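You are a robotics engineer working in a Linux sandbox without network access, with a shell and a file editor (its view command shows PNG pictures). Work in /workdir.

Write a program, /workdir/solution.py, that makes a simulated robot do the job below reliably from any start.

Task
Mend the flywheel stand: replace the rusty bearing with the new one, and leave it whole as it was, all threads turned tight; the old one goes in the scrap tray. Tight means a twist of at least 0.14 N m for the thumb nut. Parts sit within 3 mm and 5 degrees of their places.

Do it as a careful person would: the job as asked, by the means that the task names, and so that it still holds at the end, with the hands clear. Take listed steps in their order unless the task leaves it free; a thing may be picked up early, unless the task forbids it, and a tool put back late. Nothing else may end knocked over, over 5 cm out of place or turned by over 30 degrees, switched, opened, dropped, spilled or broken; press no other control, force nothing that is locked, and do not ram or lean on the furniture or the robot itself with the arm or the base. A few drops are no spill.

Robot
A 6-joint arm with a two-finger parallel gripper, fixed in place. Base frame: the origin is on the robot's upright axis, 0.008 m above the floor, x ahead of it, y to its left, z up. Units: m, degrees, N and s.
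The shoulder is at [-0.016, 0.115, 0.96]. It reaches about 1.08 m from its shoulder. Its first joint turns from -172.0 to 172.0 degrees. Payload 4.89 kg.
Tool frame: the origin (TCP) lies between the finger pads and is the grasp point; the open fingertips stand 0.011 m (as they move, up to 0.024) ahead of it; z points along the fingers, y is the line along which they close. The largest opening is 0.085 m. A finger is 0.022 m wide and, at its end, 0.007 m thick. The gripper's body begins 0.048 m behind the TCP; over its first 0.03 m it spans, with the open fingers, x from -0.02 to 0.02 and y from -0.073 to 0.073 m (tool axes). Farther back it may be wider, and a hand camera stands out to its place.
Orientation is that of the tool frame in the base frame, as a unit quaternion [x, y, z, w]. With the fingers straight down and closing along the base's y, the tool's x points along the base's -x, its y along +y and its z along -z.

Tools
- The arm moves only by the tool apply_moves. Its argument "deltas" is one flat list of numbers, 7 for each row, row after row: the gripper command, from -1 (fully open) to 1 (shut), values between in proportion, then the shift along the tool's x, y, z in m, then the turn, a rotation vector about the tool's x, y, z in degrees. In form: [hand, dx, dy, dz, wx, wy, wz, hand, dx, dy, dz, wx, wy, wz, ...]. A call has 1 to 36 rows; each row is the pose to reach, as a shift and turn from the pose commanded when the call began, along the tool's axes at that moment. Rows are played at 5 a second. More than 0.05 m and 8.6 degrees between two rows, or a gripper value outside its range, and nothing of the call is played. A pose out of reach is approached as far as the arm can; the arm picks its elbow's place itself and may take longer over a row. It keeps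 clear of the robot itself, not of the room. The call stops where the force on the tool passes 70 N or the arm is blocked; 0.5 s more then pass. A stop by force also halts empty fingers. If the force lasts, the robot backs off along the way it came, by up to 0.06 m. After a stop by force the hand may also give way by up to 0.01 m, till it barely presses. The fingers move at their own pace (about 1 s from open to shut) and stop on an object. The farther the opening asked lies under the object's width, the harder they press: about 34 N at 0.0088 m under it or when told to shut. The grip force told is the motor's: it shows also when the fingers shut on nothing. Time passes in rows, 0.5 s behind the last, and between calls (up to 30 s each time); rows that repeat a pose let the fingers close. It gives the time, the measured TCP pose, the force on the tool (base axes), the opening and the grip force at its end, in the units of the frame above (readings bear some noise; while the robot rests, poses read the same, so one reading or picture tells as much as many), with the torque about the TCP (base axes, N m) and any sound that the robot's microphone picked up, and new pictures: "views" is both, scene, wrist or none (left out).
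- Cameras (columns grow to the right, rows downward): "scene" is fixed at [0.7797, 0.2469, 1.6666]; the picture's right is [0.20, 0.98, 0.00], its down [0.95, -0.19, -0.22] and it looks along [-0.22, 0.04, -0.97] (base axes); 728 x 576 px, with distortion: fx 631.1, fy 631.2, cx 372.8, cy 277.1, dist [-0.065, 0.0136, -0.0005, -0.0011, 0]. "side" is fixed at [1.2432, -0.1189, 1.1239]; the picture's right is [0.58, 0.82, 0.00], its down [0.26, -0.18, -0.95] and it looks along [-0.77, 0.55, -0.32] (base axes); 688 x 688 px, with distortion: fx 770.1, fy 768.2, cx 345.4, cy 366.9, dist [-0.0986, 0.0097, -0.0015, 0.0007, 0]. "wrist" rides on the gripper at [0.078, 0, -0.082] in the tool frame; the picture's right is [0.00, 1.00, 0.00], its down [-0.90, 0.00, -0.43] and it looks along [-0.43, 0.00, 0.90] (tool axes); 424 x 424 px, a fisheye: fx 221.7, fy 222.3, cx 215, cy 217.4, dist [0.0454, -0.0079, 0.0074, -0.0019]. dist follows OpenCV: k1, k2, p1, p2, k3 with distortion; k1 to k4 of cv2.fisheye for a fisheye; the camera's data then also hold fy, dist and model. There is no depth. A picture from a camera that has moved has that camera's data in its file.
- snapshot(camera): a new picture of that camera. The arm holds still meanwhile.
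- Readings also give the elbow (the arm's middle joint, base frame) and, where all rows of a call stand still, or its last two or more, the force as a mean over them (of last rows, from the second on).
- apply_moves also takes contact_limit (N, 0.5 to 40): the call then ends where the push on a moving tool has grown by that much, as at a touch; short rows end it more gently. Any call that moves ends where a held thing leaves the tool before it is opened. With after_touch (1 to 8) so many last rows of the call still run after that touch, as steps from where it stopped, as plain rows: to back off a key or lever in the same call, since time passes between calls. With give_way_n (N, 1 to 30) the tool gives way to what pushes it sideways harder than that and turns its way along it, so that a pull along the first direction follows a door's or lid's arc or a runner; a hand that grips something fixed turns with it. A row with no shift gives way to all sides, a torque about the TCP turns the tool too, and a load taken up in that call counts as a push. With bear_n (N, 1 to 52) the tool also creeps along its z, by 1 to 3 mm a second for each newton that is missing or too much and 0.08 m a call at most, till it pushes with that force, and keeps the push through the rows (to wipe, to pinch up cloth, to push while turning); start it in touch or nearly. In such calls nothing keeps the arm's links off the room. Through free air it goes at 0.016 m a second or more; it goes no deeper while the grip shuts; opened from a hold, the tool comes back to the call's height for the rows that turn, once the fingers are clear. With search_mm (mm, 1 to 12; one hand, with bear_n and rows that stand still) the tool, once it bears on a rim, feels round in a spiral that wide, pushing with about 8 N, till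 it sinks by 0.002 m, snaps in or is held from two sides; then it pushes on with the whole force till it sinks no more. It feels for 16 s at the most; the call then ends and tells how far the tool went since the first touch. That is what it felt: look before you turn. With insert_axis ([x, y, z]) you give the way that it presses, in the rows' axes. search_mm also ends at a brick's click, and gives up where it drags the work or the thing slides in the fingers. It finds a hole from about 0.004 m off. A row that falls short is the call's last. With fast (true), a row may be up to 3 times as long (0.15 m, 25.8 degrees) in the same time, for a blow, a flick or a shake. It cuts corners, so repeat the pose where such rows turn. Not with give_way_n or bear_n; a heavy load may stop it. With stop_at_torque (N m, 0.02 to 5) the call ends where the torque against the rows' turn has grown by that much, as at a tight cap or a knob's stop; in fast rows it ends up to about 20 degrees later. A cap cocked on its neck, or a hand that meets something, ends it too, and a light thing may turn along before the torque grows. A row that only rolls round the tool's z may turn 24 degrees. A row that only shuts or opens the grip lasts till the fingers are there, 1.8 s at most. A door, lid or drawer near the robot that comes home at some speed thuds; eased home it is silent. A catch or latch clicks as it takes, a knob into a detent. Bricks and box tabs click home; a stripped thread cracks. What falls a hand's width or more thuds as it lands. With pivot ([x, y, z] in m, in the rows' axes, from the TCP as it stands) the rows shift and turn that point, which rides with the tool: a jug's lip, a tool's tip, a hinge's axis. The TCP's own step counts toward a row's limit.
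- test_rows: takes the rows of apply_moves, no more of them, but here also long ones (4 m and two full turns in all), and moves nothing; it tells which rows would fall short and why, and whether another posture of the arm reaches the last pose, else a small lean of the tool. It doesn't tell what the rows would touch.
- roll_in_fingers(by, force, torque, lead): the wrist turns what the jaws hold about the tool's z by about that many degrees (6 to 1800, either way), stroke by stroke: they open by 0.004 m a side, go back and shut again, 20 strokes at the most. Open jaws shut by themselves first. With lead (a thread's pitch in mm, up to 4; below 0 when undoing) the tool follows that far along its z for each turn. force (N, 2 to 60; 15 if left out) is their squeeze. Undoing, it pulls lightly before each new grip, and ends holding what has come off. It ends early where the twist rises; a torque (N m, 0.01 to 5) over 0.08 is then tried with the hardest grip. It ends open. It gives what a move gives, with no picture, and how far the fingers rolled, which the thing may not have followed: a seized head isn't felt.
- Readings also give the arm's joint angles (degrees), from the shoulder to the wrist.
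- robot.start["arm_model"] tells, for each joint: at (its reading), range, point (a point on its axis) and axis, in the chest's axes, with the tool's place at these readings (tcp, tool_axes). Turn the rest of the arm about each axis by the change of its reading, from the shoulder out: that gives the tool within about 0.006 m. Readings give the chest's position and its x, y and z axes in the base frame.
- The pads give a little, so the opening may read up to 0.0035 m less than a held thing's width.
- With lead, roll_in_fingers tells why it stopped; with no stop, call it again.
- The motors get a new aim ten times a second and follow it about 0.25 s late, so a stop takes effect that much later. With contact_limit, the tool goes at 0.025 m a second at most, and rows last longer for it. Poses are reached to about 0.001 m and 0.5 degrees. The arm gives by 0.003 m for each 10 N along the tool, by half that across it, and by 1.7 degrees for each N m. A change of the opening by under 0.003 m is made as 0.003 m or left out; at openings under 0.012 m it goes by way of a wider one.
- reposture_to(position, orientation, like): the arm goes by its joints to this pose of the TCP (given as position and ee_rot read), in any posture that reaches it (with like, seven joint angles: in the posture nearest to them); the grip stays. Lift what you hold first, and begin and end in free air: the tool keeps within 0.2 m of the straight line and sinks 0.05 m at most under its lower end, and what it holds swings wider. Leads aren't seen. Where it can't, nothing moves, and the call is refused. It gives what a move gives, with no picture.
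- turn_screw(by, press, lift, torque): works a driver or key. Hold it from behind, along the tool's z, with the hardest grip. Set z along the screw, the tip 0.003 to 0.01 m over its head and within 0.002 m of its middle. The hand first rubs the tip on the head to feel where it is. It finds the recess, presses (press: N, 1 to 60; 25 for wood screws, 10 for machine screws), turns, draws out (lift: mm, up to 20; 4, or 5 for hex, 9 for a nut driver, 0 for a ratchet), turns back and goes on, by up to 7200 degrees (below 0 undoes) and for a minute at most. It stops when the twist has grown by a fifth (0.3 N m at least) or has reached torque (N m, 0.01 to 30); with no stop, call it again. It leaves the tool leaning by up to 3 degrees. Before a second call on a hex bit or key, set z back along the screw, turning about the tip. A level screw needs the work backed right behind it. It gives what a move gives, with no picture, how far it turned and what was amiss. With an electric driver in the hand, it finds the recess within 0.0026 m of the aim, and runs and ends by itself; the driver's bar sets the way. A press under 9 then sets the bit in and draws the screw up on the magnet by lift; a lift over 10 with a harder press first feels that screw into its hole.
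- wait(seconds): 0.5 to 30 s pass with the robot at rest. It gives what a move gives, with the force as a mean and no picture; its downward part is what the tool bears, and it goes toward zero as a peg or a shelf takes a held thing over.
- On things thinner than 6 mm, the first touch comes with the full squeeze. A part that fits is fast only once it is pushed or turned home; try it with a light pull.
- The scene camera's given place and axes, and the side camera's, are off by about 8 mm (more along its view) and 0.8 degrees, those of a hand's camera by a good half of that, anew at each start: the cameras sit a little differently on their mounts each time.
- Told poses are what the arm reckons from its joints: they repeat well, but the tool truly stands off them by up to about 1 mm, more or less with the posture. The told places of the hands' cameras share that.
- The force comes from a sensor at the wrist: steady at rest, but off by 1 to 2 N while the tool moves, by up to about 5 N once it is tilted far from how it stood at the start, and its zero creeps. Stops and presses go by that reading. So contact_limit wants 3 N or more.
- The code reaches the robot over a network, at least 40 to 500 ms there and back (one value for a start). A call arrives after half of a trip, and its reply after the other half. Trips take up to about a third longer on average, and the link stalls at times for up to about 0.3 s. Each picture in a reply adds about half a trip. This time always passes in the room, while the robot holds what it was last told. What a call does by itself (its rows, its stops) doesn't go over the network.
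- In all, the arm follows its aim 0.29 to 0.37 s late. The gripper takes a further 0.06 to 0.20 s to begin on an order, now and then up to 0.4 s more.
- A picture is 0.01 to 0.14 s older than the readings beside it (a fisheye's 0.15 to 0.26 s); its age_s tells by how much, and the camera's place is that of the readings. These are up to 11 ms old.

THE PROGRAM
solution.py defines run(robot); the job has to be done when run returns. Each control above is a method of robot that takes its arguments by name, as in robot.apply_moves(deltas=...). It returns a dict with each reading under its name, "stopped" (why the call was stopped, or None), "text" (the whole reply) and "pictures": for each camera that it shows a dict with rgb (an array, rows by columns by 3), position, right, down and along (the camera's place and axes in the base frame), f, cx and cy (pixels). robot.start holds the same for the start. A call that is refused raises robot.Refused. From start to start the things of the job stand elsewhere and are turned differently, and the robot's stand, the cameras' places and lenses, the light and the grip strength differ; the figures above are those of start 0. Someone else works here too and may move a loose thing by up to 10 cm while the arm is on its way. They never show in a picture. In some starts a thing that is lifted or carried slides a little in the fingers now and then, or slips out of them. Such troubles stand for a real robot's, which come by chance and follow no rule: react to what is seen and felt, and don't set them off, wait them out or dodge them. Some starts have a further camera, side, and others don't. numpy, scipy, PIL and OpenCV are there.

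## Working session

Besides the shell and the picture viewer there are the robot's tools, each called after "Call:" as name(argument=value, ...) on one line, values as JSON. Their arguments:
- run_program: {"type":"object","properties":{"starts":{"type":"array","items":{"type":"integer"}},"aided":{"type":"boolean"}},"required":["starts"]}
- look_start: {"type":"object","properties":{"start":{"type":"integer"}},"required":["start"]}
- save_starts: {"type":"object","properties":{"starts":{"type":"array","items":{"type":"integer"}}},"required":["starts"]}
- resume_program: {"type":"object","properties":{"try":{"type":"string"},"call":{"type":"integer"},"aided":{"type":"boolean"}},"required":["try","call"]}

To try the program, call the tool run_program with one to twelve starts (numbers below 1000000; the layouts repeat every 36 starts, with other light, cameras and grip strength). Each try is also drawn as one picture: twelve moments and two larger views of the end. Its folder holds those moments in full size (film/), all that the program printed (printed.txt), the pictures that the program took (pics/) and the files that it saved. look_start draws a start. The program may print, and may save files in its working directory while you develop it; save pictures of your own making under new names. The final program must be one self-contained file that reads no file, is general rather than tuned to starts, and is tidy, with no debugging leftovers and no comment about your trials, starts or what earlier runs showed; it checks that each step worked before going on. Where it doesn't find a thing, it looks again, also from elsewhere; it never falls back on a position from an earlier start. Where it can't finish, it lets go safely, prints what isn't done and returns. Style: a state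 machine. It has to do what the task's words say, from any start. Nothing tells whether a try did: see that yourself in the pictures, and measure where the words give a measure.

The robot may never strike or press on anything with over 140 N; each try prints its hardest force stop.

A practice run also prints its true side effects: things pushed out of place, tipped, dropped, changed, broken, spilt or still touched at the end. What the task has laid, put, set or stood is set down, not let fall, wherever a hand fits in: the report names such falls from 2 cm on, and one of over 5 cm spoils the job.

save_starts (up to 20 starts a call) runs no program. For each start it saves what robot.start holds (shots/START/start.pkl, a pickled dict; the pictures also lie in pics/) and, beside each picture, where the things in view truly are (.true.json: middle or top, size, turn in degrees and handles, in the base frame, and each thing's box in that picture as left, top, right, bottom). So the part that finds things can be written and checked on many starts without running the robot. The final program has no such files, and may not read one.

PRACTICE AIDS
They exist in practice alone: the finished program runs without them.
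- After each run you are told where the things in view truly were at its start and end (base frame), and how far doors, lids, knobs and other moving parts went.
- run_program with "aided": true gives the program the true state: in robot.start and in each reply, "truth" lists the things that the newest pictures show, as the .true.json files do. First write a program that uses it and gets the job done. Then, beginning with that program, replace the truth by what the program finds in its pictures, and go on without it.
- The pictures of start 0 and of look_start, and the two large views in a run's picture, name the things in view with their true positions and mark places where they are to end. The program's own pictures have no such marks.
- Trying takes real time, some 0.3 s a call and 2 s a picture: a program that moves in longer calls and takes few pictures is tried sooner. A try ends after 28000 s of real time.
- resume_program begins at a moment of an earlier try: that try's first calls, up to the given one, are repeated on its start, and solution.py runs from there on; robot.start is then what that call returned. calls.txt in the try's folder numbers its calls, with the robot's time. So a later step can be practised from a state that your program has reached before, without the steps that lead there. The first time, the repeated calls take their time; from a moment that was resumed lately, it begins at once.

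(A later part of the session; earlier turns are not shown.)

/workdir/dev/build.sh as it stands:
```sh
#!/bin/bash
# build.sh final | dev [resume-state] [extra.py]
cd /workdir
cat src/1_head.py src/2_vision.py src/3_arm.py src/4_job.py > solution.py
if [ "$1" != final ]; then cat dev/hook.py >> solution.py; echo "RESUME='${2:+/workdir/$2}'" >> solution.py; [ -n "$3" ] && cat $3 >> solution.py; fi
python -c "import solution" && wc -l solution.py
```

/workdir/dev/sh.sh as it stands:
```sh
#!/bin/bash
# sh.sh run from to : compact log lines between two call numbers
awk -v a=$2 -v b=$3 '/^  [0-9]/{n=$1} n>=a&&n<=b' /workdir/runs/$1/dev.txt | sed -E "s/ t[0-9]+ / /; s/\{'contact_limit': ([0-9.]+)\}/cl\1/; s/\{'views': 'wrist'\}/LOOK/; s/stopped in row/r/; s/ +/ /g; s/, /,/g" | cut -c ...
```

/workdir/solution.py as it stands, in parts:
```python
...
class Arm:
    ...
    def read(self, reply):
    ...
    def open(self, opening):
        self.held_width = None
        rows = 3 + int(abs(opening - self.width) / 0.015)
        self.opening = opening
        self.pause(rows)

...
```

Call:
run_program(starts=[106,107,271,270,278,240,258,236,242,201,215,217], aided=true)

```text
start 106: the program ran to its end; ended at 873 s after 291 calls; force stops 0; side effects: none; picture: runs/051_start106/film.png
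truly, at the start (base frame, m): flywheel stand base middle [0.344, 0.702, 0.791], turned 0.0 degrees; new bearing middle [0.531, 0.823, 0.756], turned -72.0 degrees; brass flywheel middle [0.344, 0.702, 0.8], turned 0.0 degrees; thumb nut middle [0.344, 0.702, 0.824], turned 0.0 degrees; scrap top [0.186, 0.736, 0.755], turned -34.0 degrees
truly, at the end (base frame, m): flywheel stand base middle [0.343, 0.702, 0.791], turned 0.0 degrees; new bearing middle [0.343, 0.702, 0.787], turned -67.0 degrees; brass flywheel middle [0.343, 0.702, 0.8], turned 0.0 degrees; thumb nut middle [0.343, 0.702, 0.824], turned -3.0 degrees; rusty bearing middle [0.185, 0.736, 0.76], turned 87.0 degrees; scrap top [0.186, 0.736, 0.755], turned -34.0 degrees
truly, parts that move: stapler arm turns from 0 (shut) to 9 (open) degrees: -0 at the start, -0 to -0 on the way, -0 at the end; pencil sharpener crank turns from 0 (shut) to 360 (open) degrees: 0 at the start, 0 to 0 on the way, 0 at the end; filament printer switch turns from -11 (shut) to 11 (open) degrees: -11 at the start, -11 to -11 on the way, -11 at the end; filament printer start button slides from 0 (shut) to 2 (open) mm: -0 at the start, -0 to -0 on the way, -0 at the end; pencil clamp slides from 0 (shut) to 20 (open) mm: 20 at the start, 20 to 20 on the way, 20 at the end; battery test button slides from 0 (shut) to 2 (open) mm: -0 at the start, -0 to -0 on the way, -0 at the end
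fetch the new bearing: the new bearing is no longer where it was
Done: the new bearing is in, the nut is tight, the old bearing lies in the tray.

start 107: the program ran to its end; ended at 773 s after 275 calls; force stops 0; side effects: none; picture: runs/051_start107/film.png
truly, at the start (base frame, m): flywheel stand base middle [0.691, 0.568, 0.793], turned -18.0 degrees; new bearing middle [0.567, 0.454, 0.759], turned 73.0 degrees; brass flywheel middle [0.691, 0.568, 0.802], turned -18.0 degrees; thumb nut middle [0.691, 0.568, 0.827], turned 77.0 degrees; scrap top [0.498, 0.607, 0.758], turned 67.0 degrees
truly, at the end (base frame, m): flywheel stand base middle [0.691, 0.568, 0.793], turned -19.0 degrees; new bearing middle [0.691, 0.568, 0.789], turned 75.0 degrees; brass flywheel middle [0.691, 0.568, 0.802], turned -18.0 degrees; thumb nut middle [0.691, 0.568, 0.826], turned 7.0 degrees; rusty bearing middle [0.498, 0.608, 0.763], turned -74.0 degrees; scrap top [0.498, 0.607, 0.758], turned 67.0 degrees
truly, parts that move: stapler arm turns from 0 (shut) to 9 (open) degrees: -0 at the start, -0 to -0 on the way, -0 at the end; pencil sharpener crank turns from 0 (shut) to 360 (open) degrees: 0 at the start, 0 to 0 on the way, 0 at the end; pencil clamp slides from 0 (shut) to 20 (open) mm: 20 at the start, 20 to 20 on the way, 20 at the end; filament printer switch turns from -11 (shut) to 11 (open) degrees: -11 at the start, -11 to -11 on the way, -11 at the end; filament printer start button slides from 0 (shut) to 2 (open) mm: -0 at the start, -0 to -0 on the way, -0 at the end; battery test button slides from 0 (shut) to 2 (open) mm: -0 at the start, -0 to -0 on the way, -0 at the end; pens drawer slides from 0 (shut) to 404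 (open) mm: 26 at the start, 26 to 26 on the way, 26 at the end; calculator zero key slides from 0 (shut) to 2 (open) mm: -0 at the start, -0 to -0 on the way, -0 at the end
Done: the new bearing is in, the nut is tight, the old bearing lies in the tray.

start 271: the program ran to its end; ended at 821 s after 291 calls; force stops 0; side effects: none; picture: runs/051_start271/film.png
truly, at the start (base frame, m): flywheel stand base middle [0.171, 0.893, 0.805], turned 11.0 degrees; new bearing middle [0.23, 0.783, 0.77], turned -69.0 degrees; brass flywheel middle [0.171, 0.893, 0.814], turned 11.0 degrees; thumb nut middle [0.171, 0.893, 0.84], turned -104.0 degrees; scrap top [0.059, 0.806, 0.769], turned 22.0 degrees; scrap tray middle [0.059, 0.806, 0.774], turned 22.0 degrees
truly, at the end (base frame, m): flywheel stand base middle [0.171, 0.892, 0.805], turned 11.0 degrees; new bearing middle [0.171, 0.892, 0.801], turned -129.0 degrees; brass flywheel middle [0.171, 0.892, 0.814], turned 11.0 degrees; thumb nut middle [0.171, 0.892, 0.839], turned -4.0 degrees; rusty bearing middle [0.058, 0.806, 0.774], turned -42.0 degrees; scrap top [0.059, 0.806, 0.769], turned 22.0 degrees; scrap tray middle [0.059, 0.806, 0.774], turned 22.0 degrees
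truly, parts that move: pencil sharpener crank turns from 0 (shut) to 360 (open) degrees: 0 at the start, 0 to 0 on the way, 0 at the end; pencil clamp slides from 0 (shut) to 20 (open) mm: 20 at the start, 20 to 20 on the way, 20 at the end; stapler arm turns from 0 (shut) to 9 (open) degrees: -0 at the start, -0 to -0 on the way, -0 at the end; battery test button slides from 0 (shut) to 2 (open) mm: -0 at the start, -0 to -0 on the way, -0 at the end
fetch the new bearing: the new bearing is no longer where it was
Done: the new bearing is in, the nut is tight, the old bearing lies in the tray.

start 270: the program ran to its end; ended at 1039 s after 324 calls; force stops 0; side effects: none; picture: runs/051_start270/film.png
truly, at the start (base frame, m): flywheel stand base middle [0.622, 0.412, 0.798], turned -39.0 degrees; new bearing middle [0.806, 0.427, 0.764], turned 170.0 degrees; brass flywheel middle [0.622, 0.412, 0.807], turned -39.0 degrees; thumb nut middle [0.622, 0.412, 0.831], turned -39.0 degrees; scrap top [0.509, 0.547, 0.763], turned -69.0 degrees; scrap tray middle [0.509, 0.547, 0.768], turned -69.0 degrees
truly, at the end (base frame, m): flywheel stand base middle [0.621, 0.412, 0.798], turned -39.0 degrees; new bearing middle [0.622, 0.412, 0.794], turned 137.0 degrees; brass flywheel middle [0.622, 0.412, 0.807], turned -38.0 degrees; thumb nut middle [0.621, 0.412, 0.831], turned -41.0 degrees; rusty bearing middle [0.508, 0.547, 0.768], turned 47.0 degrees; scrap top [0.509, 0.547, 0.763], turned -69.0 degrees; scrap tray middle [0.509, 0.547, 0.768], turned -69.0 degrees
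truly, parts that move: stapler arm turns from 0 (shut) to 9 (open) degrees: -0 at the start, -0 to -0 on the way, -0 at the end; pencil sharpener crank turns from 0 (shut) to 360 (open) degrees: 0 at the start, 0 to 0 on the way, 0 at the end; filament printer switch turns from -11 (shut) to 11 (open) degrees: -11 at the start, -11 to -11 on the way, -11 at the end; filament printer start button slides from 0 (shut) to 2 (open) mm: -0 at the start, -0 to -0 on the way, -0 at the end; pencil clamp slides from 0 (shut) to 20 (open) mm: 20 at the start, 20 to 20 on the way, 20 at the end; pens drawer slides from 0 (shut) to 404 (open) mm: 36.2 at the start, 36.2 to 36.2 on the way, 36.2 at the end; battery test button slides from 0 (shut) to 2 (open) mm: -0 at the start, -0 to -0 on the way, -0 at the end
put on the bearing: the new bearing has slid in the fingers
fetch the new bearing: a part slipped out of the fingers
put on the flywheel: the flywheel has slid in the fingers
Done: the new bearing is in, the nut is tight, the old bearing lies in the tray.

start 278: the program ran to its end; ended at 847 s after 294 calls; force stops 0; side effects: none; picture: runs/051_start278/film.png
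truly, at the start (base frame, m): flywheel stand base middle [0.163, 0.794, 0.802], turned 10.0 degrees; new bearing middle [0.298, 0.767, 0.767], turned -17.0 degrees; brass flywheel middle [0.163, 0.794, 0.811], turned 10.0 degrees; thumb nut middle [0.163, 0.794, 0.838], turned -177.0 degrees; scrap top [0.027, 0.787, 0.767], turned 24.0 degrees
truly, at the end (base frame, m): flywheel stand base middle [0.163, 0.794, 0.802], turned 9.0 degrees; new bearing middle [0.163, 0.794, 0.798], turned 12.0 degrees; brass flywheel middle [0.163, 0.794, 0.811], turned 10.0 degrees; thumb nut middle [0.163, 0.794, 0.836], turned 57.0 degrees; rusty bearing middle [0.016, 0.783, 0.771], turned -91.0 degrees; scrap top [0.018, 0.781, 0.767], turned 16.0 degrees
truly, parts that move: pencil sharpener crank turns from 0 (shut) to 360 (open) degrees: 0 at the start, 0 to 0 on the way, 0 at the end; stapler arm turns from 0 (shut) to 9 (open) degrees: -0 at the start, -0 to -0 on the way, -0 at the end; pencil clamp slides from 0 (shut) to 20 (open) mm: 20 at the start, 20 to 20 on the way, 20 at the end; battery test button slides from 0 (shut) to 2 (open) mm: -0 at the start, -0 to -0 on the way, -0 at the end; calculator zero key slides from 0 (shut) to 2 (open) mm: -0 at the start, -0 to -0 on the way, -0 at the end; calculator point key slides from 0 (shut) to 2 (open) mm: -0 at the start, -0 to -0 on the way, -0 at the end; calculator equals key slides from 0 (shut) to 2 (open) mm: -0 at the start, -0 to -0 on the way, -0 at the end; calculator one key slides from 0 (shut) to 2 (open) mm: -0 at the start, -0 to -0 on the way, -0 at the end
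scrap the old bearing: a part slipped out of the fingers
Done: the new bearing is in, the nut is tight, the old bearing lies in the tray.

start 240: the program ran to its end; ended at 816 s after 269 calls; force stops 0; side effects: none; picture: runs/051_start240/film.png
truly, at the start (base frame, m): flywheel stand base middle [0.271, 0.835, 0.805], turned 1.0 degrees; new bearing middle [0.37, 0.773, 0.77], turned -92.0 degrees; brass flywheel middle [0.271, 0.835, 0.814], turned 1.0 degrees; thumb nut middle [0.271, 0.835, 0.84], turned 177.0 degrees; scrap top [0.136, 0.785, 0.769], turned 21.0 degrees; scrap tray middle [0.136, 0.785, 0.774], turned 21.0 degrees
truly, at the end (base frame, m): flywheel stand base middle [0.271, 0.834, 0.805], turned 1.0 degrees; new bearing middle [0.271, 0.834, 0.801], turned -143.0 degrees; brass flywheel middle [0.271, 0.834, 0.814], turned 1.0 degrees; thumb nut middle [0.271, 0.834, 0.839], turned -127.0 degrees; rusty bearing middle [0.136, 0.784, 0.774], turned -45.0 degrees; scrap top [0.136, 0.785, 0.769], turned 21.0 degrees; scrap tray middle [0.136, 0.785, 0.774], turned 21.0 degrees
truly, parts that move: pencil sharpener crank turns from 0 (shut) to 360 (open) degrees: 0 at the start, 0 to 0 on the way, 0 at the end; pencil clamp slides from 0 (shut) to 20 (open) mm: 20 at the start, 20 to 20 on the way, 20 at the end; stapler arm turns from 0 (shut) to 9 (open) degrees: -0 at the start, -0 to -0 on the way, -0 at the end; battery test button slides from 0 (shut) to 2 (open) mm: -0 at the start, -0 to -0 on the way, -0 at the end
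Done: the new bearing is in, the nut is tight, the old bearing lies in the tray.

start 258: the program ran to its end; ended at 781 s after 268 calls; force stops 0; side effects: none; picture: runs/051_start258/film.png
truly, at the start (base frame, m): flywheel stand base middle [0.351, 0.728, 0.808], turned -9.0 degrees; new bearing middle [0.541, 0.667, 0.774], turned -46.0 degrees; brass flywheel middle [0.351, 0.728, 0.817], turned -9.0 degrees; thumb nut middle [0.351, 0.728, 0.842], turned 162.0 degrees; scrap top [0.176, 0.733, 0.773], turned 27.0 degrees
truly, at the end (base frame, m): flywheel stand base middle [0.351, 0.728, 0.808], turned -9.0 degrees; new bearing middle [0.351, 0.728, 0.804], turned -33.0 degrees; brass flywheel middle [0.351, 0.728, 0.817], turned -8.0 degrees; thumb nut middle [0.351, 0.728, 0.842], turned -61.0 degrees; rusty bearing middle [0.176, 0.734, 0.778], turned -40.0 degrees; scrap top [0.176, 0.733, 0.773], turned 27.0 degrees
truly, parts that move: pencil sharpener crank turns from 0 (shut) to 360 (open) degrees: 0 at the start, 0 to 0 on the way, 0 at the end; battery test button slides from 0 (shut) to 2 (open) mm: -0 at the start, -0 to -0 on the way, -0 at the end; pencil clamp slides from 0 (shut) to 20 (open) mm: 20 at the start, 20 to 20 on the way, 20 at the end; stapler arm turns from 0 (shut) to 9 (open) degrees: -0 at the start, -0 to -0 on the way, -0 at the end
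Done: the new bearing is in, the nut is tight, the old bearing lies in the tray.

start 236: the program ran to its end; ended at 956 s after 308 calls; force stops 0; side effects: none; picture: runs/051_start236/film.png
truly, at the start (base frame, m): flywheel stand base middle [0.112, 0.874, 0.799], turned -3.0 degrees; new bearing middle [0.258, 0.935, 0.765], turned -179.0 degrees; brass flywheel middle [0.112, 0.874, 0.809], turned -3.0 degrees; thumb nut middle [0.112, 0.874, 0.834], turned -3.0 degrees; scrap top [-0.015, 0.829, 0.764], turned -17.0 degrees
truly, at the end (base frame, m): flywheel stand base middle [0.111, 0.875, 0.799], turned -3.0 degrees; new bearing middle [0.111, 0.875, 0.795], turned -170.0 degrees; brass flywheel middle [0.111, 0.875, 0.809], turned -5.0 degrees; thumb nut middle [0.111, 0.875, 0.834], turned -166.0 degrees; rusty bearing middle [-0.017, 0.828, 0.769], turned 82.0 degrees; scrap top [-0.015, 0.829, 0.764], turned -17.0 degrees
truly, parts that move: stapler arm turns from 0 (shut) to 9 (open) degrees: -0 at the start, -0 to -0 on the way, -0 at the end; pencil sharpener crank turns from 0 (shut) to 360 (open) degrees: 0 at the start, 0 to 0 on the way, 0 at the end; filament printer start button slides from 0 (shut) to 2 (open) mm: -0 at the start, -0 to -0 on the way, -0 at the end; filament printer switch turns from -11 (shut) to 11 (open) degrees: -11 at the start, -11 to -11 on the way, -11 at the end; pencil clamp slides from 0 (shut) to 20 (open) mm: 20 at the start, 20 to 20 on the way, 20 at the end; pens drawer slides from 0 (shut) to 404 (open) mm: 62.4 at the start, 62.4 to 62.4 on the way, 62.4 at the end; battery test button slides from 0 (shut) to 2 (open) mm: -0 at the start, -0 to -0 on the way,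 -0 at the end; calculator zero key slides from 0 (shut) to 2 (open) mm: -0 at the start, -0 to -0 on the way, -0 at the end
take off the flywheel: a part slipped out of the fingers
park the flywheel: the flywheel did not come down where it should
Done: the new bearing is in, the nut is tight, the old bearing lies in the tray.

start 242: the program ran to its end; ended at 737 s after 267 calls; force stops 0; side effects: none; picture: runs/051_start242/film.png
truly, at the start (base frame, m): flywheel stand base middle [0.163, 0.794, 0.802], turned 10.0 degrees; new bearing middle [0.298, 0.767, 0.767], turned -17.0 degrees; brass flywheel middle [0.163, 0.794, 0.811], turned 10.0 degrees; thumb nut middle [0.163, 0.794, 0.838], turned -177.0 degrees; scrap top [0.027, 0.787, 0.767], turned 24.0 degrees
truly, at the end (base frame, m): flywheel stand base middle [0.163, 0.794, 0.802], turned 9.0 degrees; new bearing middle [0.163, 0.794, 0.798], turned 3.0 degrees; brass flywheel middle [0.163, 0.794, 0.811], turned 9.0 degrees; thumb nut middle [0.163, 0.794, 0.836], turned 66.0 degrees; rusty bearing middle [0.026, 0.788, 0.771], turned -40.0 degrees; scrap top [0.027, 0.787, 0.767], turned 24.0 degrees
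truly, parts that move: pencil sharpener crank turns from 0 (shut) to 360 (open) degrees: 0 at the start, 0 to 0 on the way, 0 at the end; pencil clamp slides from 0 (shut) to 20 (open) mm: 20 at the start, 20 to 20 on the way, 20 at the end; stapler arm turns from 0 (shut) to 9 (open) degrees: -0 at the start, -0 to -0 on the way, -0 at the end; calculator zero key slides from 0 (shut) to 2 (open) mm: -0 at the start, -0 to -0 on the way, -0 at the end; battery test button slides from 0 (shut) to 2 (open) mm: -0 at the start, -0 to -0 on the way, -0 at the end; calculator one key slides from 0 (shut) to 2 (open) mm: -0 at the start, -0 to -0 on the way, -0 at the end; calculator point key slides from 0 (shut) to 2 (open) mm: -0 at the start, -0 to -0 on the way, -0 at the end
Done: the new bearing is in, the nut is tight, the old bearing lies in the tray.

start 201: the program ran to its end; ended at 872 s after 294 calls; force stops 0; side effects: none; picture: runs/051_start201/film.png
truly, at the start (base frame, m): flywheel stand base middle [0.588, 0.463, 0.806], turned -48.0 degrees; new bearing middle [0.805, 0.365, 0.77], turned 101.0 degrees; brass flywheel middle [0.588, 0.463, 0.816], turned -48.0 degrees; thumb nut middle [0.588, 0.463, 0.843], turned 142.0 degrees; scrap top [0.496, 0.539, 0.769], turned -44.0 degrees; scrap tray middle [0.496, 0.539, 0.774], turned -44.0 degrees
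truly, at the end (base frame, m): flywheel stand base middle [0.588, 0.464, 0.806], turned -48.0 degrees; new bearing middle [0.588, 0.464, 0.802], turned 131.0 degrees; brass flywheel middle [0.588, 0.464, 0.816], turned -49.0 degrees; thumb nut middle [0.588, 0.464, 0.841], turned -145.0 degrees; rusty bearing middle [0.496, 0.54, 0.774], turned -124.0 degrees; scrap top [0.496, 0.539, 0.769], turned -44.0 degrees; scrap tray middle [0.496, 0.539, 0.774], turned -44.0 degrees
truly, parts that move: stapler arm turns from 0 (shut) to 9 (open) degrees: -0 at the start, -0 to -0 on the way, -0 at the end; pencil sharpener crank turns from 0 (shut) to 360 (open) degrees: 0 at the start, 0 to 0 on the way, 0 at the end; filament printer switch turns from -11 (shut) to 11 (open) degrees: -11 at the start, -11 to -11 on the way, -11 at the end; filament printer start button slides from 0 (shut) to 2 (open) mm: -0 at the start, -0 to -0 on the way, -0 at the end; pencil clamp slides from 0 (shut) to 20 (open) mm: 20 at the start, 20 to 20 on the way, 20 at the end; battery test button slides from 0 (shut) to 2 (open) mm: -0 at the start, -0 to -0 on the way, -0 at the end
put on the bearing: the new bearing has slid in the fingers
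Done: the new bearing is in, the nut is tight, the old bearing lies in the tray.

start 215: the program ran to its end; ended at 951 s after 303 calls; force stops 0; side effects: none; picture: runs/051_start215/film.png
truly, at the start (base frame, m): flywheel stand base middle [0.691, 0.568, 0.793], turned -18.0 degrees; new bearing middle [0.567, 0.454, 0.759], turned 73.0 degrees; brass flywheel middle [0.691, 0.568, 0.802], turned -18.0 degrees; thumb nut middle [0.691, 0.568, 0.827], turned 77.0 degrees; scrap top [0.498, 0.607, 0.758], turned 67.0 degrees
truly, at the end (base frame, m): flywheel stand base middle [0.691, 0.568, 0.793], turned -19.0 degrees; new bearing middle [0.691, 0.568, 0.789], turned 75.0 degrees; brass flywheel middle [0.691, 0.568, 0.802], turned -19.0 degrees; thumb nut middle [0.691, 0.568, 0.826], turned 53.0 degrees; rusty bearing middle [0.499, 0.609, 0.763], turned -75.0 degrees; scrap top [0.498, 0.607, 0.758], turned 67.0 degrees
truly, parts that move: stapler arm turns from 0 (shut) to 9 (open) degrees: -0 at the start, -0 to -0 on the way, -0 at the end; pencil sharpener crank turns from 0 (shut) to 360 (open) degrees: 0 at the start, 0 to 0 on the way, 0 at the end; pencil clamp slides from 0 (shut) to 20 (open) mm: 20 at the start, 20 to 20 on the way, 20 at the end; filament printer switch turns from -11 (shut) to 11 (open) degrees: -11 at the start, -11 to -11 on the way, -11 at the end; filament printer start button slides from 0 (shut) to 2 (open) mm: -0 at the start, -0 to -0 on the way, -0 at the end; battery test button slides from 0 (shut) to 2 (open) mm: -0 at the start, -0 to -0 on the way, -0 at the end; pens drawer slides from 0 (shut) to 404 (open) mm: 26 at the start, 26 to 26 on the way, 26 at the end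; calculator zero key slides from 0 (shut) to 2 (open) mm: -0 at the start, -0 to -0 on the way, -0 at the end
put on the flywheel: a part slipped out of the fingers
Done: the new bearing is in, the nut is tight, the old bearing lies in the tray.

start 217: the program ran to its end; ended at 900 s after 286 calls; force stops 0; side effects: none; picture: runs/051_start217/film.png
truly, at the start (base frame, m): flywheel stand base middle [0.251, 0.88, 0.8], turned 13.0 degrees; new bearing middle [0.417, 0.846, 0.765], turned -154.0 degrees; brass flywheel middle [0.251, 0.88, 0.809], turned 13.0 degrees; thumb nut middle [0.251, 0.88, 0.834], turned 94.0 degrees; scrap top [0.108, 0.889, 0.765], turned -11.0 degrees
truly, at the end (base frame, m): flywheel stand base middle [0.251, 0.88, 0.8], turned 12.0 degrees; new bearing middle [0.251, 0.88, 0.796], turned -145.0 degrees; brass flywheel middle [0.251, 0.88, 0.809], turned 12.0 degrees; thumb nut middle [0.251, 0.88, 0.833], turned -98.0 degrees; rusty bearing middle [0.106, 0.889, 0.769], turned -67.0 degrees; scrap top [0.108, 0.889, 0.765], turned -11.0 degrees
truly, parts that move: stapler arm turns from 0 (shut) to 9 (open) degrees: -0 at the start, -0 to -0 on the way, -0 at the end; pencil sharpener crank turns from 0 (shut) to 360 (open) degrees: 0 at the start, 0 to 0 on the way, 0 at the end; filament printer switch turns from -11 (shut) to 11 (open) degrees: -11 at the start, -11 to -11 on the way, -11 at the end; filament printer start button slides from 0 (shut) to 2 (open) mm: -0 at the start, -0 to -0 on the way, -0 at the end; pencil clamp slides from 0 (shut) to 20 (open) mm: 20 at the start, 20 to 20 on the way, 20 at the end; battery test button slides from 0 (shut) to 2 (open) mm: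 -0 at the start, -0 to -0 on the way, -0 at the end; pens drawer slides from 0 (shut) to 404 (open) mm: 0 at the start, 0 to 0 on the way, 0 at the end
Done: the new bearing is in, the nut is tight, the old bearing lies in the tray.
```

```bash
cd /workdir && a=$(grep -m1 "== scrap the old" runs/051_start278/dev.txt | awk '{print $7}'); dev/sh.sh 051_start278 $a $((a+33)) 150 | grep -v "LOOK\|# tray" ; for s in 106 271; do grep "again new\|locate new" runs/051_start$s/dev.txt | sed -E 's/ +/ /g' | cut -c1-150; done
```

```text
 105 mv15 cl30 [163.3 794.3 877.4] [73.1 0. 0. ] j6 -0.1 F [0.1,-0.7,-0.1] Tz -0.02 w30.0 31.9 
== scrap the old bearing call 105 real 284
 106 mv1 [163.5 794.3 898.7] [73.1 0. 0. ] j6 -0.1 F [0.3,-0.6,0.0] Tz -0.04 w30.0 31.4 
 107 mv7 [ 43.6 789.6 897.9] [29.9 0.1 0. ] j6 51.6 F [0.8,-0.6,0.5] Tz -0.03 w18.4 0.0 r 7: the held thing left the tool
!! scrap the old bearing: a part slipped out of the fingers
== measure the tray call 107 real 287
 108 mv8 [ 29.9 824.2 897.9] [82.7 0.3 -0. ] j6 0.1 F [1.1,-0.9,0.1] Tz -0.01 w18.4 0.1 
== pull the old bearing call 109 real 289
 110 mv7 [ 30.1 824.2 897.8] [82.6 0.2 -0.1] j6 0.2 F [1.01,-0.76,0.24] Tz -0.01 w85.2 0.1 
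 111 mv11 [-15.4 797.4 917.6] [5.6 0.2 0. ] j6 80.1 F [0.9,0.0,0.3] Tz -0.02 w85.2 0.1 
 113 mv4 [103.3 780.6 918. ] [-2.9 0.5 0.1] j6 79.7 F [0.4,-0.2,0.4] Tz -0.02 w85.2 0.0 
 115 mv2 [ 42.7 789.6 898.1] [1.1 0.3 0. ] j6 80.1 F [1.0,-0.3,0.3] Tz -0.02 w85.2 0.0 
 118 mv13 [ 71.4 887.7 917.8] [-89.4 0.2 0.1] j6 170.0 F [0.3,-0.4,0.5] Tz -0.01 w85.2 0.1 
 120 mv4 [187.9 860.4 917.7] [-97. 0.1 -0.1] j6 169.6 F [0.4,-0.4,0.6] Tz -0.02 w85.2 0.0 
 122 mv2 [130.3 873.4 897. ] [-93.9 0.2 -0. ] j6 170.5 F [0.0,-0.5,0.3] Tz -0.01 w85.2 0.0 
# locate rusty bearing [0.146 0.8889 0.7631 0. 0. 0. 0.9567 0. ] None 
 124 mv3 [146.3 889.9 898.7] [-73.7 0.2 0. ] j6 149.6 F [-0.1,-0.2,0.5] Tz -0.02 w85.2 0.1 
 125 mv5 [146.2 889.9 898.5] [-73.7 0.2 0. ] j6 149.6 F [0.01,-0.14,0.5] Tz -0.02 w43.2 0.0 
 126 mv18 cl8 [146.5 889.1 812.3] [-74.3 0.2 0. ] j6 150.1 F [0.1,-0.7,1.0] Tz 0.0 w43.2 0.0 
 127 mv2 cl8 [146.6 889.1 805.3] [-74.3 0.2 0. ] j6 150.1 F [0.1,0.0,1.4] Tz -0.02 w43.2 0.1 
 128 mv1 cl8 [145.4 888.3 801.4] [-74.3 0.2 0. ] j6 150.2 F [0.7,-0.3,1.1] Tz -0.03 w43.2 0.0 
# again rusty bearing q 0.87 [-0.1 -0.3 -0.8]
 130 mv5 cl5 [146. 889.1 788.7] [-74.3 0.2 0. ] j6 150.1 F [0.5,-0.3,0.3] Tz -0.01 w43.2 0.0 
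 131 mv6 [146. 889.1 789. ] [-74.3 0.2 0. ] j6 150.1 F [0.54,-0.27,0.72] Tz -0.01 w30.4 31.9 
== scrap the old bearing call 131 real 330
 132 mv5 [146.4 888.7 897.3] [-74.3 0.2 0. ] j6 150.1 F [0.7,0.0,0.4] Tz -0.04 w30.4 31.8 
 133 mv13 [ 15.8 782.7 898.1] [16.3 -0.1 0.1] j6 67.0 F [1.0,-0.1,0.6] Tz -0.02 w30.4 32.0 
 134 mv3 [ 17.6 782.7 833.5] [16.3 -0.1 0.2] j6 67.0 F [0.5,0.2,0.8] Tz -0.01 w30.4 31.8 
# again scrap tray q 0.91 [-0.1 -0.3 1.2]
 136 mv17 cl4.0 [ 16. 783.2 792.6] [16.3 -0.1 0.1] j6 67.1 F [-0.1,-0.4,0.9] Tz 0.0 w30.4 31.9 r 17: TOUCH
 137 mv3 [ 16. 783.2 792.6] [16.3 -0.1 0.1] j6 67.1 F [-0.1,-0.65,1.03] Tz -0.01 w34.8 0.1 
 138 mv9 [ 16.5 782.8 897.7] [16.3 -0.1 0.2] j6 67.1 F [1.1,0.0,-0.1] Tz -0.01 w34.8 0.1 
== check the scrap call 138 real 341
# locate new bearing [0.532 0.823 0.7512 0. 0. 0. 0.9534 0. ] None ERR [ 1. 0. -0.8] mm true yaw -72.0 tilt 0
# again new bearing q 0.11 [-0.2 0.3 -0. ]
# locate new bearing [0.445 0.8477 0.7512 0. 0. 0. 0.9495 0. ] None ERR [ 1. 0.7 -0.8] mm true yaw -68.0 tilt 0
# again new bearing q 0.86 [-0.2 -0.7 -0.5]
# locate new bearing [0.2298 0.7829 0.7644 0. 0. 0. 0.9667 0. ] None ERR [-0.2 -0.1 -0.6] mm true yaw -69.0 tilt 0
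# again new bearing q 0.07 [ 0.2 -0. -0. ]
# locate new bearing [0.2838 0.776 0.7644 0. 0. 0. 0.9672 0. ] None ERR [-0.2 0. -0.6] mm true yaw -68.0 tilt 0
# again new bearing q 0.74 [-0.1 0.1 -0.4]
```

```bash
cd /workdir && cp -r src src_v6 && dev/build.sh final && cp solution.py final_v6.py && grep -c "truth\|pickle" solution.py; python - <<'E'
import ast,re,collections
s=open('/workdir/solution.py').read(); t=ast.parse(s)
names=[n.name for n in ast.walk(t) if isinstance(n,(ast.FunctionDef,ast.ClassDef))]+[x.id for n in t.body if isinstance(n,ast.Assign) for g in n.targets for x in ast.walk(g) if isinstance(x,ast.Name)]
print([n for n in set(names) if len(re.findall(r'\b%s\b'%n,s))<2])
E
```

```text
1528 solution.py
0
[]
```

Call:
run_program(starts=[400,401,402,403,404,405,406,407,408,409,410,411])

```text
start 400: the program ran to its end; ended at 877 s after 275 calls; force stops 0; side effects: none; picture: runs/052_start400/film.png
truly, at the start (base frame, m): flywheel stand base middle [0.895, -0.177, 0.796], turned -58.0 degrees; new bearing middle [0.795, -0.253, 0.762], turned -164.0 degrees; brass flywheel middle [0.895, -0.177, 0.806], turned -58.0 degrees; thumb nut middle [0.895, -0.177, 0.831], turned -80.0 degrees; scrap top [0.808, 0.014, 0.761], turned -89.0 degrees
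truly, at the end (base frame, m): flywheel stand base middle [0.894, -0.178, 0.796], turned -58.0 degrees; new bearing middle [0.894, -0.178, 0.792], turned -156.0 degrees; brass flywheel middle [0.895, -0.179, 0.806], turned -58.0 degrees; thumb nut middle [0.894, -0.178, 0.83], turned -115.0 degrees; rusty bearing middle [0.808, 0.016, 0.766], turned -126.0 degrees; scrap top [0.808, 0.014, 0.761], turned -89.0 degrees
truly, parts that move: pencil sharpener crank turns from 0 (shut) to 360 (open) degrees: 0 at the start, 0 to 0 on the way, 0 at the end; pencil clamp slides from 0 (shut) to 20 (open) mm: 20 at the start, 20 to 20 on the way, 20 at the end; stapler arm turns from 0 (shut) to 9 (open) degrees: -0 at the start, -0 to -0 on the way, -0 at the end; filament printer switch turns from -11 (shut) to 11 (open) degrees: -11 at the start, -11 to -11 on the way, -11 at the end; battery test button slides from 0 (shut) to 2 (open) mm: -0 at the start, -0 to -0 on the way, -0 at the end; filament printer start button slides from 0 (shut) to 2 (open) mm: -0 at the start, -0 to -0 on the way, -0 at the end; calculator zero key slides from 0 (shut) to 2 (open) mm: -0 at the start, -0 to -0 on the way, -0 at the end; calculator one key slides from 0 (shut) to 2 (open) mm: -0 at the start, -0 to -0 on the way, -0 at the end
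Done: the new bearing is in, the nut is tight, the old bearing lies in the tray.

start 401: the program ran to its end; ended at 966 s after 290 calls; force stops 0; side effects: none; picture: runs/052_start401/film.png
truly, at the start (base frame, m): flywheel stand base middle [0.546, 0.634, 0.806], turned -27.0 degrees; new bearing middle [0.716, 0.601, 0.771], turned -120.0 degrees; brass flywheel middle [0.546, 0.634, 0.816], turned -27.0 degrees; thumb nut middle [0.546, 0.634, 0.843], turned 23.0 degrees; scrap top [0.407, 0.704, 0.77], turned -62.0 degrees; scrap tray middle [0.407, 0.704, 0.775], turned -62.0 degrees
truly, at the end (base frame, m): flywheel stand base middle [0.546, 0.634, 0.806], turned -26.0 degrees; new bearing middle [0.546, 0.634, 0.802], turned -91.0 degrees; brass flywheel middle [0.546, 0.634, 0.816], turned -26.0 degrees; thumb nut middle [0.546, 0.634, 0.842], turned 172.0 degrees; rusty bearing middle [0.407, 0.704, 0.775], turned 49.0 degrees; scrap top [0.407, 0.704, 0.77], turned -62.0 degrees; scrap tray middle [0.407, 0.704, 0.775], turned -62.0 degrees
truly, parts that move: pencil sharpener crank turns from 0 (shut) to 360 (open) degrees: 0 at the start, 0 to 0 on the way, 0 at the end; stapler arm turns from 0 (shut) to 9 (open) degrees: -0 at the start, -0 to -0 on the way, -0 at the end; pencil clamp slides from 0 (shut) to 20 (open) mm: 20 at the start, 20 to 20 on the way, 20 at the end; battery test button slides from 0 (shut) to 2 (open) mm: -0 at the start, -0 to -0 on the way, -0 at the end; calculator zero key slides from 0 (shut) to 2 (open) mm: -0 at the start, -0 to -0 on the way, -0 at the end; calculator one key slides from 0 (shut) to 2 (open) mm: -0 at the start, -0 to -0 on the way, -0 at the end;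 calculator point key slides from 0 (shut) to 2 (open) mm: -0 at the start, -0 to -0 on the way, -0 at the end
fetch the nut: the thumb nut is no longer where it was
Done: the new bearing is in, the nut is tight, the old bearing lies in the tray.

start 402: the program ran to its end; ended at 857 s after 265 calls; force stops 0; side effects: none; picture: runs/052_start402/film.png
truly, at the start (base frame, m): flywheel stand base middle [0.351, 0.728, 0.808], turned -9.0 degrees; new bearing middle [0.541, 0.667, 0.774], turned -46.0 degrees; brass flywheel middle [0.351, 0.728, 0.817], turned -9.0 degrees; thumb nut middle [0.351, 0.728, 0.842], turned 162.0 degrees; scrap top [0.176, 0.733, 0.773], turned 27.0 degrees
truly, at the end (base frame, m): flywheel stand base middle [0.351, 0.728, 0.808], turned -9.0 degrees; new bearing middle [0.351, 0.729, 0.804], turned -32.0 degrees; brass flywheel middle [0.351, 0.729, 0.817], turned -8.0 degrees; thumb nut middle [0.351, 0.728, 0.842], turned -55.0 degrees; rusty bearing middle [0.176, 0.734, 0.778], turned -41.0 degrees; scrap top [0.176, 0.733, 0.773], turned 27.0 degrees
truly, parts that move: pencil sharpener crank turns from 0 (shut) to 360 (open) degrees: 0 at the start, 0 to 0 on the way, 0 at the end; battery test button slides from 0 (shut) to 2 (open) mm: -0 at the start, -0 to -0 on the way, -0 at the end; pencil clamp slides from 0 (shut) to 20 (open) mm: 20 at the start, 20 to 20 on the way, 20 at the end; stapler arm turns from 0 (shut) to 9 (open) degrees: -0 at the start, -0 to -0 on the way, -0 at the end
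Done: the new bearing is in, the nut is tight, the old bearing lies in the tray.

start 403: the program ran to its end; ended at 913 s after 271 calls; force stops 0; side effects: none; picture: runs/052_start403/film.png
truly, at the start (base frame, m): flywheel stand base middle [0.221, 0.813, 0.803], turned 7.0 degrees; new bearing middle [0.412, 0.791, 0.768], turned 88.0 degrees; brass flywheel middle [0.221, 0.813, 0.813], turned 7.0 degrees; thumb nut middle [0.221, 0.813, 0.838], turned 7.0 degrees; scrap top [0.068, 0.821, 0.767], turned -28.0 degrees
truly, at the end (base frame, m): flywheel stand base middle [0.221, 0.812, 0.803], turned 6.0 degrees; new bearing middle [0.221, 0.813, 0.799], turned 90.0 degrees; brass flywheel middle [0.222, 0.813, 0.813], turned 6.0 degrees; thumb nut middle [0.221, 0.812, 0.838], turned -57.0 degrees; rusty bearing middle [0.067, 0.82, 0.772], turned 90.0 degrees; scrap top [0.068, 0.821, 0.767], turned -28.0 degrees
truly, parts that move: stapler arm turns from 0 (shut) to 9 (open) degrees: -0 at the start, -0 to -0 on the way, -0 at the end; filament printer switch turns from -11 (shut) to 11 (open) degrees: -11 at the start, -11 to -11 on the way, -11 at the end; filament printer start button slides from 0 (shut) to 2 (open) mm: -0 at the start, -0 to -0 on the way, -0 at the end; pens drawer slides from 0 (shut) to 404 (open) mm: 65.7 at the start, 65.7 to 65.7 on the way, 65.7 at the end; pencil sharpener crank turns from 0 (shut) to 360 (open) degrees: 0 at the start, 0 to 0 on the way, 0 at the end; print head slides from -100 (shut) to 100 (open) mm: 85 at the start, 85 to 85 on the way, 85 at the end; print head rail slides from -28 (shut) to 0 (open) mm: -0.4 at the start, -0.4 to -0.4 on the way, -0.4 at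 the end; flash cards drawer slides from 0 (shut) to 404 (open) mm: 0 at the start, 0 to 0 on the way, 0 at the end
Done: the new bearing is in, the nut is tight, the old bearing lies in the tray.

start 404: the program ran to its end; ended at 1050 s after 283 calls; force stops 0; side effects: none; picture: runs/052_start404/film.png
truly, at the start (base frame, m): flywheel stand base middle [0.15, 0.875, 0.799], turned 7.0 degrees; new bearing middle [0.36, 0.919, 0.763], turned -69.0 degrees; brass flywheel middle [0.15, 0.875, 0.808], turned 7.0 degrees; thumb nut middle [0.15, 0.875, 0.834], turned 7.0 degrees; scrap top [-0.015, 0.871, 0.762], turned 1.0 degrees
truly, at the end (base frame, m): flywheel stand base middle [0.15, 0.875, 0.799], turned 7.0 degrees; new bearing middle [0.15, 0.876, 0.795], turned -58.0 degrees; brass flywheel middle [0.15, 0.876, 0.808], turned 7.0 degrees; thumb nut middle [0.15, 0.875, 0.834], turned -25.0 degrees; rusty bearing middle [-0.017, 0.871, 0.767], turned -67.0 degrees; scrap top [-0.015, 0.871, 0.762], turned 1.0 degrees
truly, parts that move: stapler arm turns from 0 (shut) to 9 (open) degrees: -0 at the start, -0 to -0 on the way, -0 at the end; pencil sharpener crank turns from 0 (shut) to 360 (open) degrees: 0 at the start, 0 to 0 on the way, 0 at the end; filament printer start button slides from 0 (shut) to 2 (open) mm: -0 at the start, -0 to -0 on the way, -0 at the end; filament printer switch turns from -11 (shut) to 11 (open) degrees: -11 at the start, -11 to -11 on the way, -11 at the end; pencil clamp slides from 0 (shut) to 20 (open) mm: 20 at the start, 20 to 20 on the way, 20 at the end; pens drawer slides from 0 (shut) to 404 (open) mm: 27.9 at the start, 27.9 to 27.9 on the way, 27.9 at the end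; battery test button slides from 0 (shut) to 2 (open) mm: -0 at the start, -0 to -0 on the way, -0 at the end
Done: the new bearing is in, the nut is tight, the old bearing lies in the tray.

start 405: the program ran to its end; ended at 786 s after 267 calls; force stops 0; side effects: none; picture: runs/052_start405/film.png
truly, at the start (base frame, m): flywheel stand base middle [0.317, 0.783, 0.807], turned 1.0 degrees; new bearing middle [0.469, 0.795, 0.771], turned -78.0 degrees; brass flywheel middle [0.317, 0.783, 0.817], turned 1.0 degrees; thumb nut middle [0.317, 0.783, 0.843], turned 1.0 degrees; scrap top [0.163, 0.789, 0.77], turned -23.0 degrees; scrap tray middle [0.163, 0.789, 0.776], turned -23.0 degrees
truly, at the end (base frame, m): flywheel stand base middle [0.317, 0.782, 0.807], turned 1.0 degrees; new bearing middle [0.317, 0.783, 0.803], turned -69.0 degrees; brass flywheel middle [0.316, 0.782, 0.817], turned 0.0 degrees; thumb nut middle [0.317, 0.782, 0.843], turned -64.0 degrees; rusty bearing middle [0.163, 0.79, 0.775], turned 94.0 degrees; scrap top [0.163, 0.789, 0.77], turned -23.0 degrees; scrap tray middle [0.163, 0.789, 0.776], turned -23.0 degrees
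truly, parts that move: stapler arm turns from 0 (shut) to 9 (open) degrees: -0 at the start, -0 to -0 on the way, -0 at the end; pencil sharpener crank turns from 0 (shut) to 360 (open) degrees: 0 at the start, 0 to 0 on the way, 0 at the end; filament printer switch turns from -11 (shut) to 11 (open) degrees: -11 at the start, -11 to -11 on the way, -11 at the end; filament printer start button slides from 0 (shut) to 2 (open) mm: -0 at the start, -0 to -0 on the way, -0 at the end; pencil clamp slides from 0 (shut) to 20 (open) mm: 20 at the start, 20 to 20 on the way, 20 at the end; battery test button slides from 0 (shut) to 2 (open) mm: -0 at the start, -0 to -0 on the way, -0 at the end
Done: the new bearing is in, the nut is tight, the old bearing lies in the tray.

start 406: the program ran to its end; ended at 862 s after 289 calls; force stops 0; side effects: none; picture: runs/052_start406/film.png
truly, at the start (base frame, m): flywheel stand base middle [0.624, 0.405, 0.794], turned -63.0 degrees; new bearing middle [0.791, 0.439, 0.76], turned -33.0 degrees; brass flywheel middle [0.624, 0.405, 0.803], turned -63.0 degrees; thumb nut middle [0.624, 0.405, 0.829], turned 133.0 degrees; scrap top [0.552, 0.524, 0.76], turned -28.0 degrees
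truly, at the end (base frame, m): flywheel stand base middle [0.624, 0.404, 0.794], turned -63.0 degrees; new bearing middle [0.625, 0.404, 0.79], turned -30.0 degrees; brass flywheel middle [0.625, 0.404, 0.803], turned -63.0 degrees; thumb nut middle [0.624, 0.404, 0.827], turned -39.0 degrees; rusty bearing middle [0.552, 0.527, 0.764], turned -116.0 degrees; scrap top [0.552, 0.524, 0.76], turned -28.0 degrees
truly, parts that move: pencil sharpener crank turns from 0 (shut) to 360 (open) degrees: 0 at the start, 0 to 0 on the way, 0 at the end; pencil clamp slides from 0 (shut) to 20 (open) mm: 20 at the start, 20 to 20 on the way, 20 at the end; stapler arm turns from 0 (shut) to 9 (open) degrees: -0 at the start, -0 to -0 on the way, -0 at the end; battery test button slides from 0 (shut) to 2 (open) mm: -0 at the start, -0 to -0 on the way, -0 at the end
take off the flywheel: a part slipped out of the fingers
Done: the new bearing is in, the nut is tight, the old bearing lies in the tray.

start 407: the program ran to its end; ended at 904 s after 319 calls; force stops 0; side effects: none; picture: runs/052_start407/film.png
truly, at the start (base frame, m): flywheel stand base middle [0.607, 0.592, 0.802], turned -44.0 degrees; new bearing middle [0.771, 0.585, 0.765], turned 153.0 degrees; brass flywheel middle [0.607, 0.592, 0.811], turned -44.0 degrees; thumb nut middle [0.607, 0.592, 0.839], turned -159.0 degrees; scrap top [0.467, 0.691, 0.764], turned -56.0 degrees; scrap tray middle [0.467, 0.691, 0.77], turned -56.0 degrees; stapler arm middle [0.622, 0.77, 0.8], turned to -0.0 degrees (shut 0.0, open 9.0)
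truly, at the end (base frame, m): flywheel stand base middle [0.607, 0.592, 0.802], turned -44.0 degrees; new bearing middle [0.607, 0.593, 0.797], turned 161.0 degrees; brass flywheel middle [0.607, 0.592, 0.811], turned -43.0 degrees; thumb nut middle [0.607, 0.592, 0.837], turned -137.0 degrees; rusty bearing middle [0.468, 0.692, 0.769], turned 41.0 degrees; scrap top [0.468, 0.692, 0.764], turned -56.0 degrees; scrap tray middle [0.468, 0.692, 0.77], turned -56.0 degrees; stapler arm middle [0.622, 0.77, 0.8], turned to -0.0 degrees (shut 0.0, open 9.0)
truly, parts that move: stapler arm turns from 0 (shut) to 9 (open) degrees: -0 at the start, -0 to -0 on the way, -0 at the end; pencil sharpener crank turns from 0 (shut) to 360 (open) degrees: 0 at the start, 0 to 0 on the way, 0 at the end; filament printer switch turns from -11 (shut) to 11 (open) degrees: -11 at the start, -11 to -11 on the way, -11 at the end; filament printer start button slides from 0 (shut) to 2 (open) mm: -0 at the start, -0 to -0 on the way, -0 at the end; pencil clamp slides from 0 (shut) to 20 (open) mm: 20 at the start, 20 to 20 on the way, 20 at the end; pens drawer slides from 0 (shut) to 404 (open) mm: 0 at the start, 0 to 0 on the way, 0 at the end; battery test button slides from 0 (shut) to 2 (open) mm: -0 at the start, -0 to -0 on the way, -0 at the end; calculator zero key slides from 0 (shut) to 2 (open) mm: -0 at the start, -0 to -0 on the way, -0 at the end
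put on the flywheel: the flywheel has slid in the fingers
put on the flywheel: the flywheel has slid in the fingers
Done: the new bearing is in, the nut is tight, the old bearing lies in the tray.

start 408: the program ran to its end; ended at 880 s after 286 calls; force stops 0; side effects: none; picture: runs/052_start408/film.png
truly, at the start (base frame, m): flywheel stand base middle [0.477, 0.764, 0.801], turned 3.0 degrees; new bearing middle [0.462, 0.661, 0.765], turned -87.0 degrees; brass flywheel middle [0.477, 0.764, 0.81], turned 3.0 degrees; thumb nut middle [0.477, 0.764, 0.837], turned 117.0 degrees; scrap top [0.253, 0.725, 0.765], turned -21.0 degrees
truly, at the end (base frame, m): flywheel stand base middle [0.477, 0.764, 0.801], turned 3.0 degrees; new bearing middle [0.478, 0.764, 0.796], turned -104.0 degrees; brass flywheel middle [0.478, 0.764, 0.81], turned 2.0 degrees; thumb nut middle [0.477, 0.764, 0.835], turned -48.0 degrees; rusty bearing middle [0.252, 0.725, 0.77], turned -71.0 degrees; scrap top [0.253, 0.725, 0.765], turned -21.0 degrees
truly, parts that move: pencil sharpener crank turns from 0 (shut) to 360 (open) degrees: 0 at the start, 0 to 0 on the way, 0 at the end; stapler arm turns from 0 (shut) to 9 (open) degrees: -0 at the start, -0 to -0 on the way, -0 at the end; pencil clamp slides from 0 (shut) to 20 (open) mm: 20 at the start, 20 to 20 on the way, 20 at the end; filament printer switch turns from -11 (shut) to 11 (open) degrees: -11 at the start, -11 to -11 on the way, -11 at the end; battery test button slides from 0 (shut) to 2 (open) mm: -0 at the start, -0 to -0 on the way, -0 at the end; filament printer start button slides from 0 (shut) to 2 (open) mm: -0 at the start, -0 to -0 on the way, -0 at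 the end; calculator zero key slides from 0 (shut) to 2 (open) mm: -0 at the start, -0 to -0 on the way, -0 at the end; calculator one key slides from 0 (shut) to 2 (open) mm: -0 at the start, -0 to -0 on the way, -0 at the end
Done: the new bearing is in, the nut is tight, the old bearing lies in the tray.

start 409: the program ran to its end; ended at 880 s after 268 calls; force stops 0; side effects: none; picture: runs/052_start409/film.png
truly, at the start (base frame, m): flywheel stand base middle [0.35, 0.802, 0.805], turned -16.0 degrees; new bearing middle [0.547, 0.765, 0.769], turned 128.0 degrees; brass flywheel middle [0.35, 0.802, 0.815], turned -16.0 degrees; thumb nut middle [0.35, 0.802, 0.84], turned -16.0 degrees; scrap top [0.174, 0.814, 0.768], turned -9.0 degrees
truly, at the end (base frame, m): flywheel stand base middle [0.35, 0.802, 0.805], turned -16.0 degrees; new bearing middle [0.35, 0.802, 0.801], turned 140.0 degrees; brass flywheel middle [0.35, 0.802, 0.815], turned -16.0 degrees; thumb nut middle [0.35, 0.802, 0.84], turned -118.0 degrees; rusty bearing middle [0.174, 0.814, 0.773], turned -86.0 degrees; scrap top [0.174, 0.814, 0.768], turned -9.0 degrees
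truly, parts that move: pencil sharpener crank turns from 0 (shut) to 360 (open) degrees: 0 at the start, 0 to 0 on the way, 0 at the end; stapler arm turns from 0 (shut) to 9 (open) degrees: -0 at the start, -0 to -0 on the way, -0 at the end; pencil clamp slides from 0 (shut) to 20 (open) mm: 20 at the start, 20 to 20 on the way, 20 at the end; battery test button slides from 0 (shut) to 2 (open) mm: -0 at the start, -0 to -0 on the way, -0 at the end; filament printer start button slides from 0 (shut) to 2 (open) mm: -0 at the start, -0 to -0 on the way, -0 at the end; pens drawer slides from 0 (shut) to 404 (open) mm: 59.7 at the start, 59.7 to 59.7 on the way, 59.7 at the end; filament printer switch turns from -11 (shut) to 11 (open) degrees: -11 at the start, -11 to -11 on the way, -11 at the end
Done: the new bearing is in, the nut is tight, the old bearing lies in the tray.

start 410: the program ran to its end; ended at 824 s after 288 calls; force stops 0; side effects: none; picture: runs/052_start410/film.png
truly, at the start (base frame, m): flywheel stand base middle [0.209, 0.806, 0.801], turned -3.0 degrees; new bearing middle [0.244, 0.694, 0.765], turned -15.0 degrees; brass flywheel middle [0.209, 0.806, 0.811], turned -3.0 degrees; thumb nut middle [0.209, 0.806, 0.837], turned -3.0 degrees; scrap top [0.063, 0.732, 0.764], turned -13.0 degrees
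truly, at the end (base frame, m): flywheel stand base middle [0.209, 0.806, 0.801], turned -3.0 degrees; new bearing middle [0.209, 0.806, 0.797], turned -21.0 degrees; brass flywheel middle [0.209, 0.806, 0.811], turned -3.0 degrees; thumb nut middle [0.209, 0.806, 0.837], turned 11.0 degrees; rusty bearing middle [0.063, 0.733, 0.769], turned 94.0 degrees; scrap top [0.063, 0.732, 0.764], turned -13.0 degrees
truly, parts that move: stapler arm turns from 0 (shut) to 9 (open) degrees: -0 at the start, -0 to -0 on the way, -0 at the end; pencil sharpener crank turns from 0 (shut) to 360 (open) degrees: 0 at the start, 0 to 0 on the way, 0 at the end; pencil clamp slides from 0 (shut) to 20 (open) mm: 20 at the start, 20 to 20 on the way, 20 at the end; filament printer switch turns from -11 (shut) to 11 (open) degrees: -11 at the start, -11 to -11 on the way, -11 at the end; filament printer start button slides from 0 (shut) to 2 (open) mm: -0 at the start, -0 to -0 on the way, -0 at the end; battery test button slides from 0 (shut) to 2 (open) mm: -0 at the start, -0 to -0 on the way, -0 at the end; calculator zero key slides from 0 (shut) to 2 (open) mm: -0 at the start, -0 to -0 on the way, -0 at the end; calculator one key slides from 0 (shut) to 2 (open) mm: -0 at the start, -0 to -0 on the way, -0 at the end
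fetch the new bearing: the new bearing is no longer where it was
Done: the new bearing is in, the nut is tight, the old bearing lies in the tray.

start 411: the program ran to its end; ended at 851 s after 268 calls; force stops 0; side effects: none; picture: runs/052_start411/film.png
truly, at the start (base frame, m): flywheel stand base middle [0.672, 0.538, 0.798], turned -47.0 degrees; new bearing middle [0.791, 0.435, 0.764], turned 100.0 degrees; brass flywheel middle [0.672, 0.538, 0.808], turned -47.0 degrees; thumb nut middle [0.672, 0.538, 0.832], turned 76.0 degrees; scrap top [0.525, 0.587, 0.763], turned 114.0 degrees
truly, at the end (base frame, m): flywheel stand base middle [0.671, 0.538, 0.798], turned -47.0 degrees; new bearing middle [0.671, 0.538, 0.794], turned 110.0 degrees; brass flywheel middle [0.672, 0.538, 0.808], turned -48.0 degrees; thumb nut middle [0.671, 0.538, 0.832], turned -143.0 degrees; rusty bearing middle [0.524, 0.588, 0.768], turned -56.0 degrees; scrap top [0.525, 0.587, 0.763], turned 114.0 degrees
truly, parts that move: stapler arm turns from 0 (shut) to 9 (open) degrees: -0 at the start, -0 to -0 on the way, -0 at the end; pencil sharpener crank turns from 0 (shut) to 360 (open) degrees: 0 at the start, 0 to 0 on the way, 0 at the end; pencil clamp slides from 0 (shut) to 20 (open) mm: 20 at the start, 20 to 20 on the way, 20 at the end; filament printer switch turns from -11 (shut) to 11 (open) degrees: -11 at the start, -11 to -11 on the way, -11 at the end; filament printer start button slides from 0 (shut) to 2 (open) mm: -0 at the start, -0 to -0 on the way, -0 at the end; battery test button slides from 0 (shut) to 2 (open) mm: -0 at the start, -0 to -0 on the way, -0 at the end; calculator zero key slides from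 0 (shut) to 2 (open) mm: -0 at the start, -0 to -0 on the way, -0 at the end; calculator one key slides from 0 (shut) to 2 (open) mm: -0 at the start, -0 to -0 on the way, -0 at the end
Done: the new bearing is in, the nut is tight, the old bearing lies in the tray.
```

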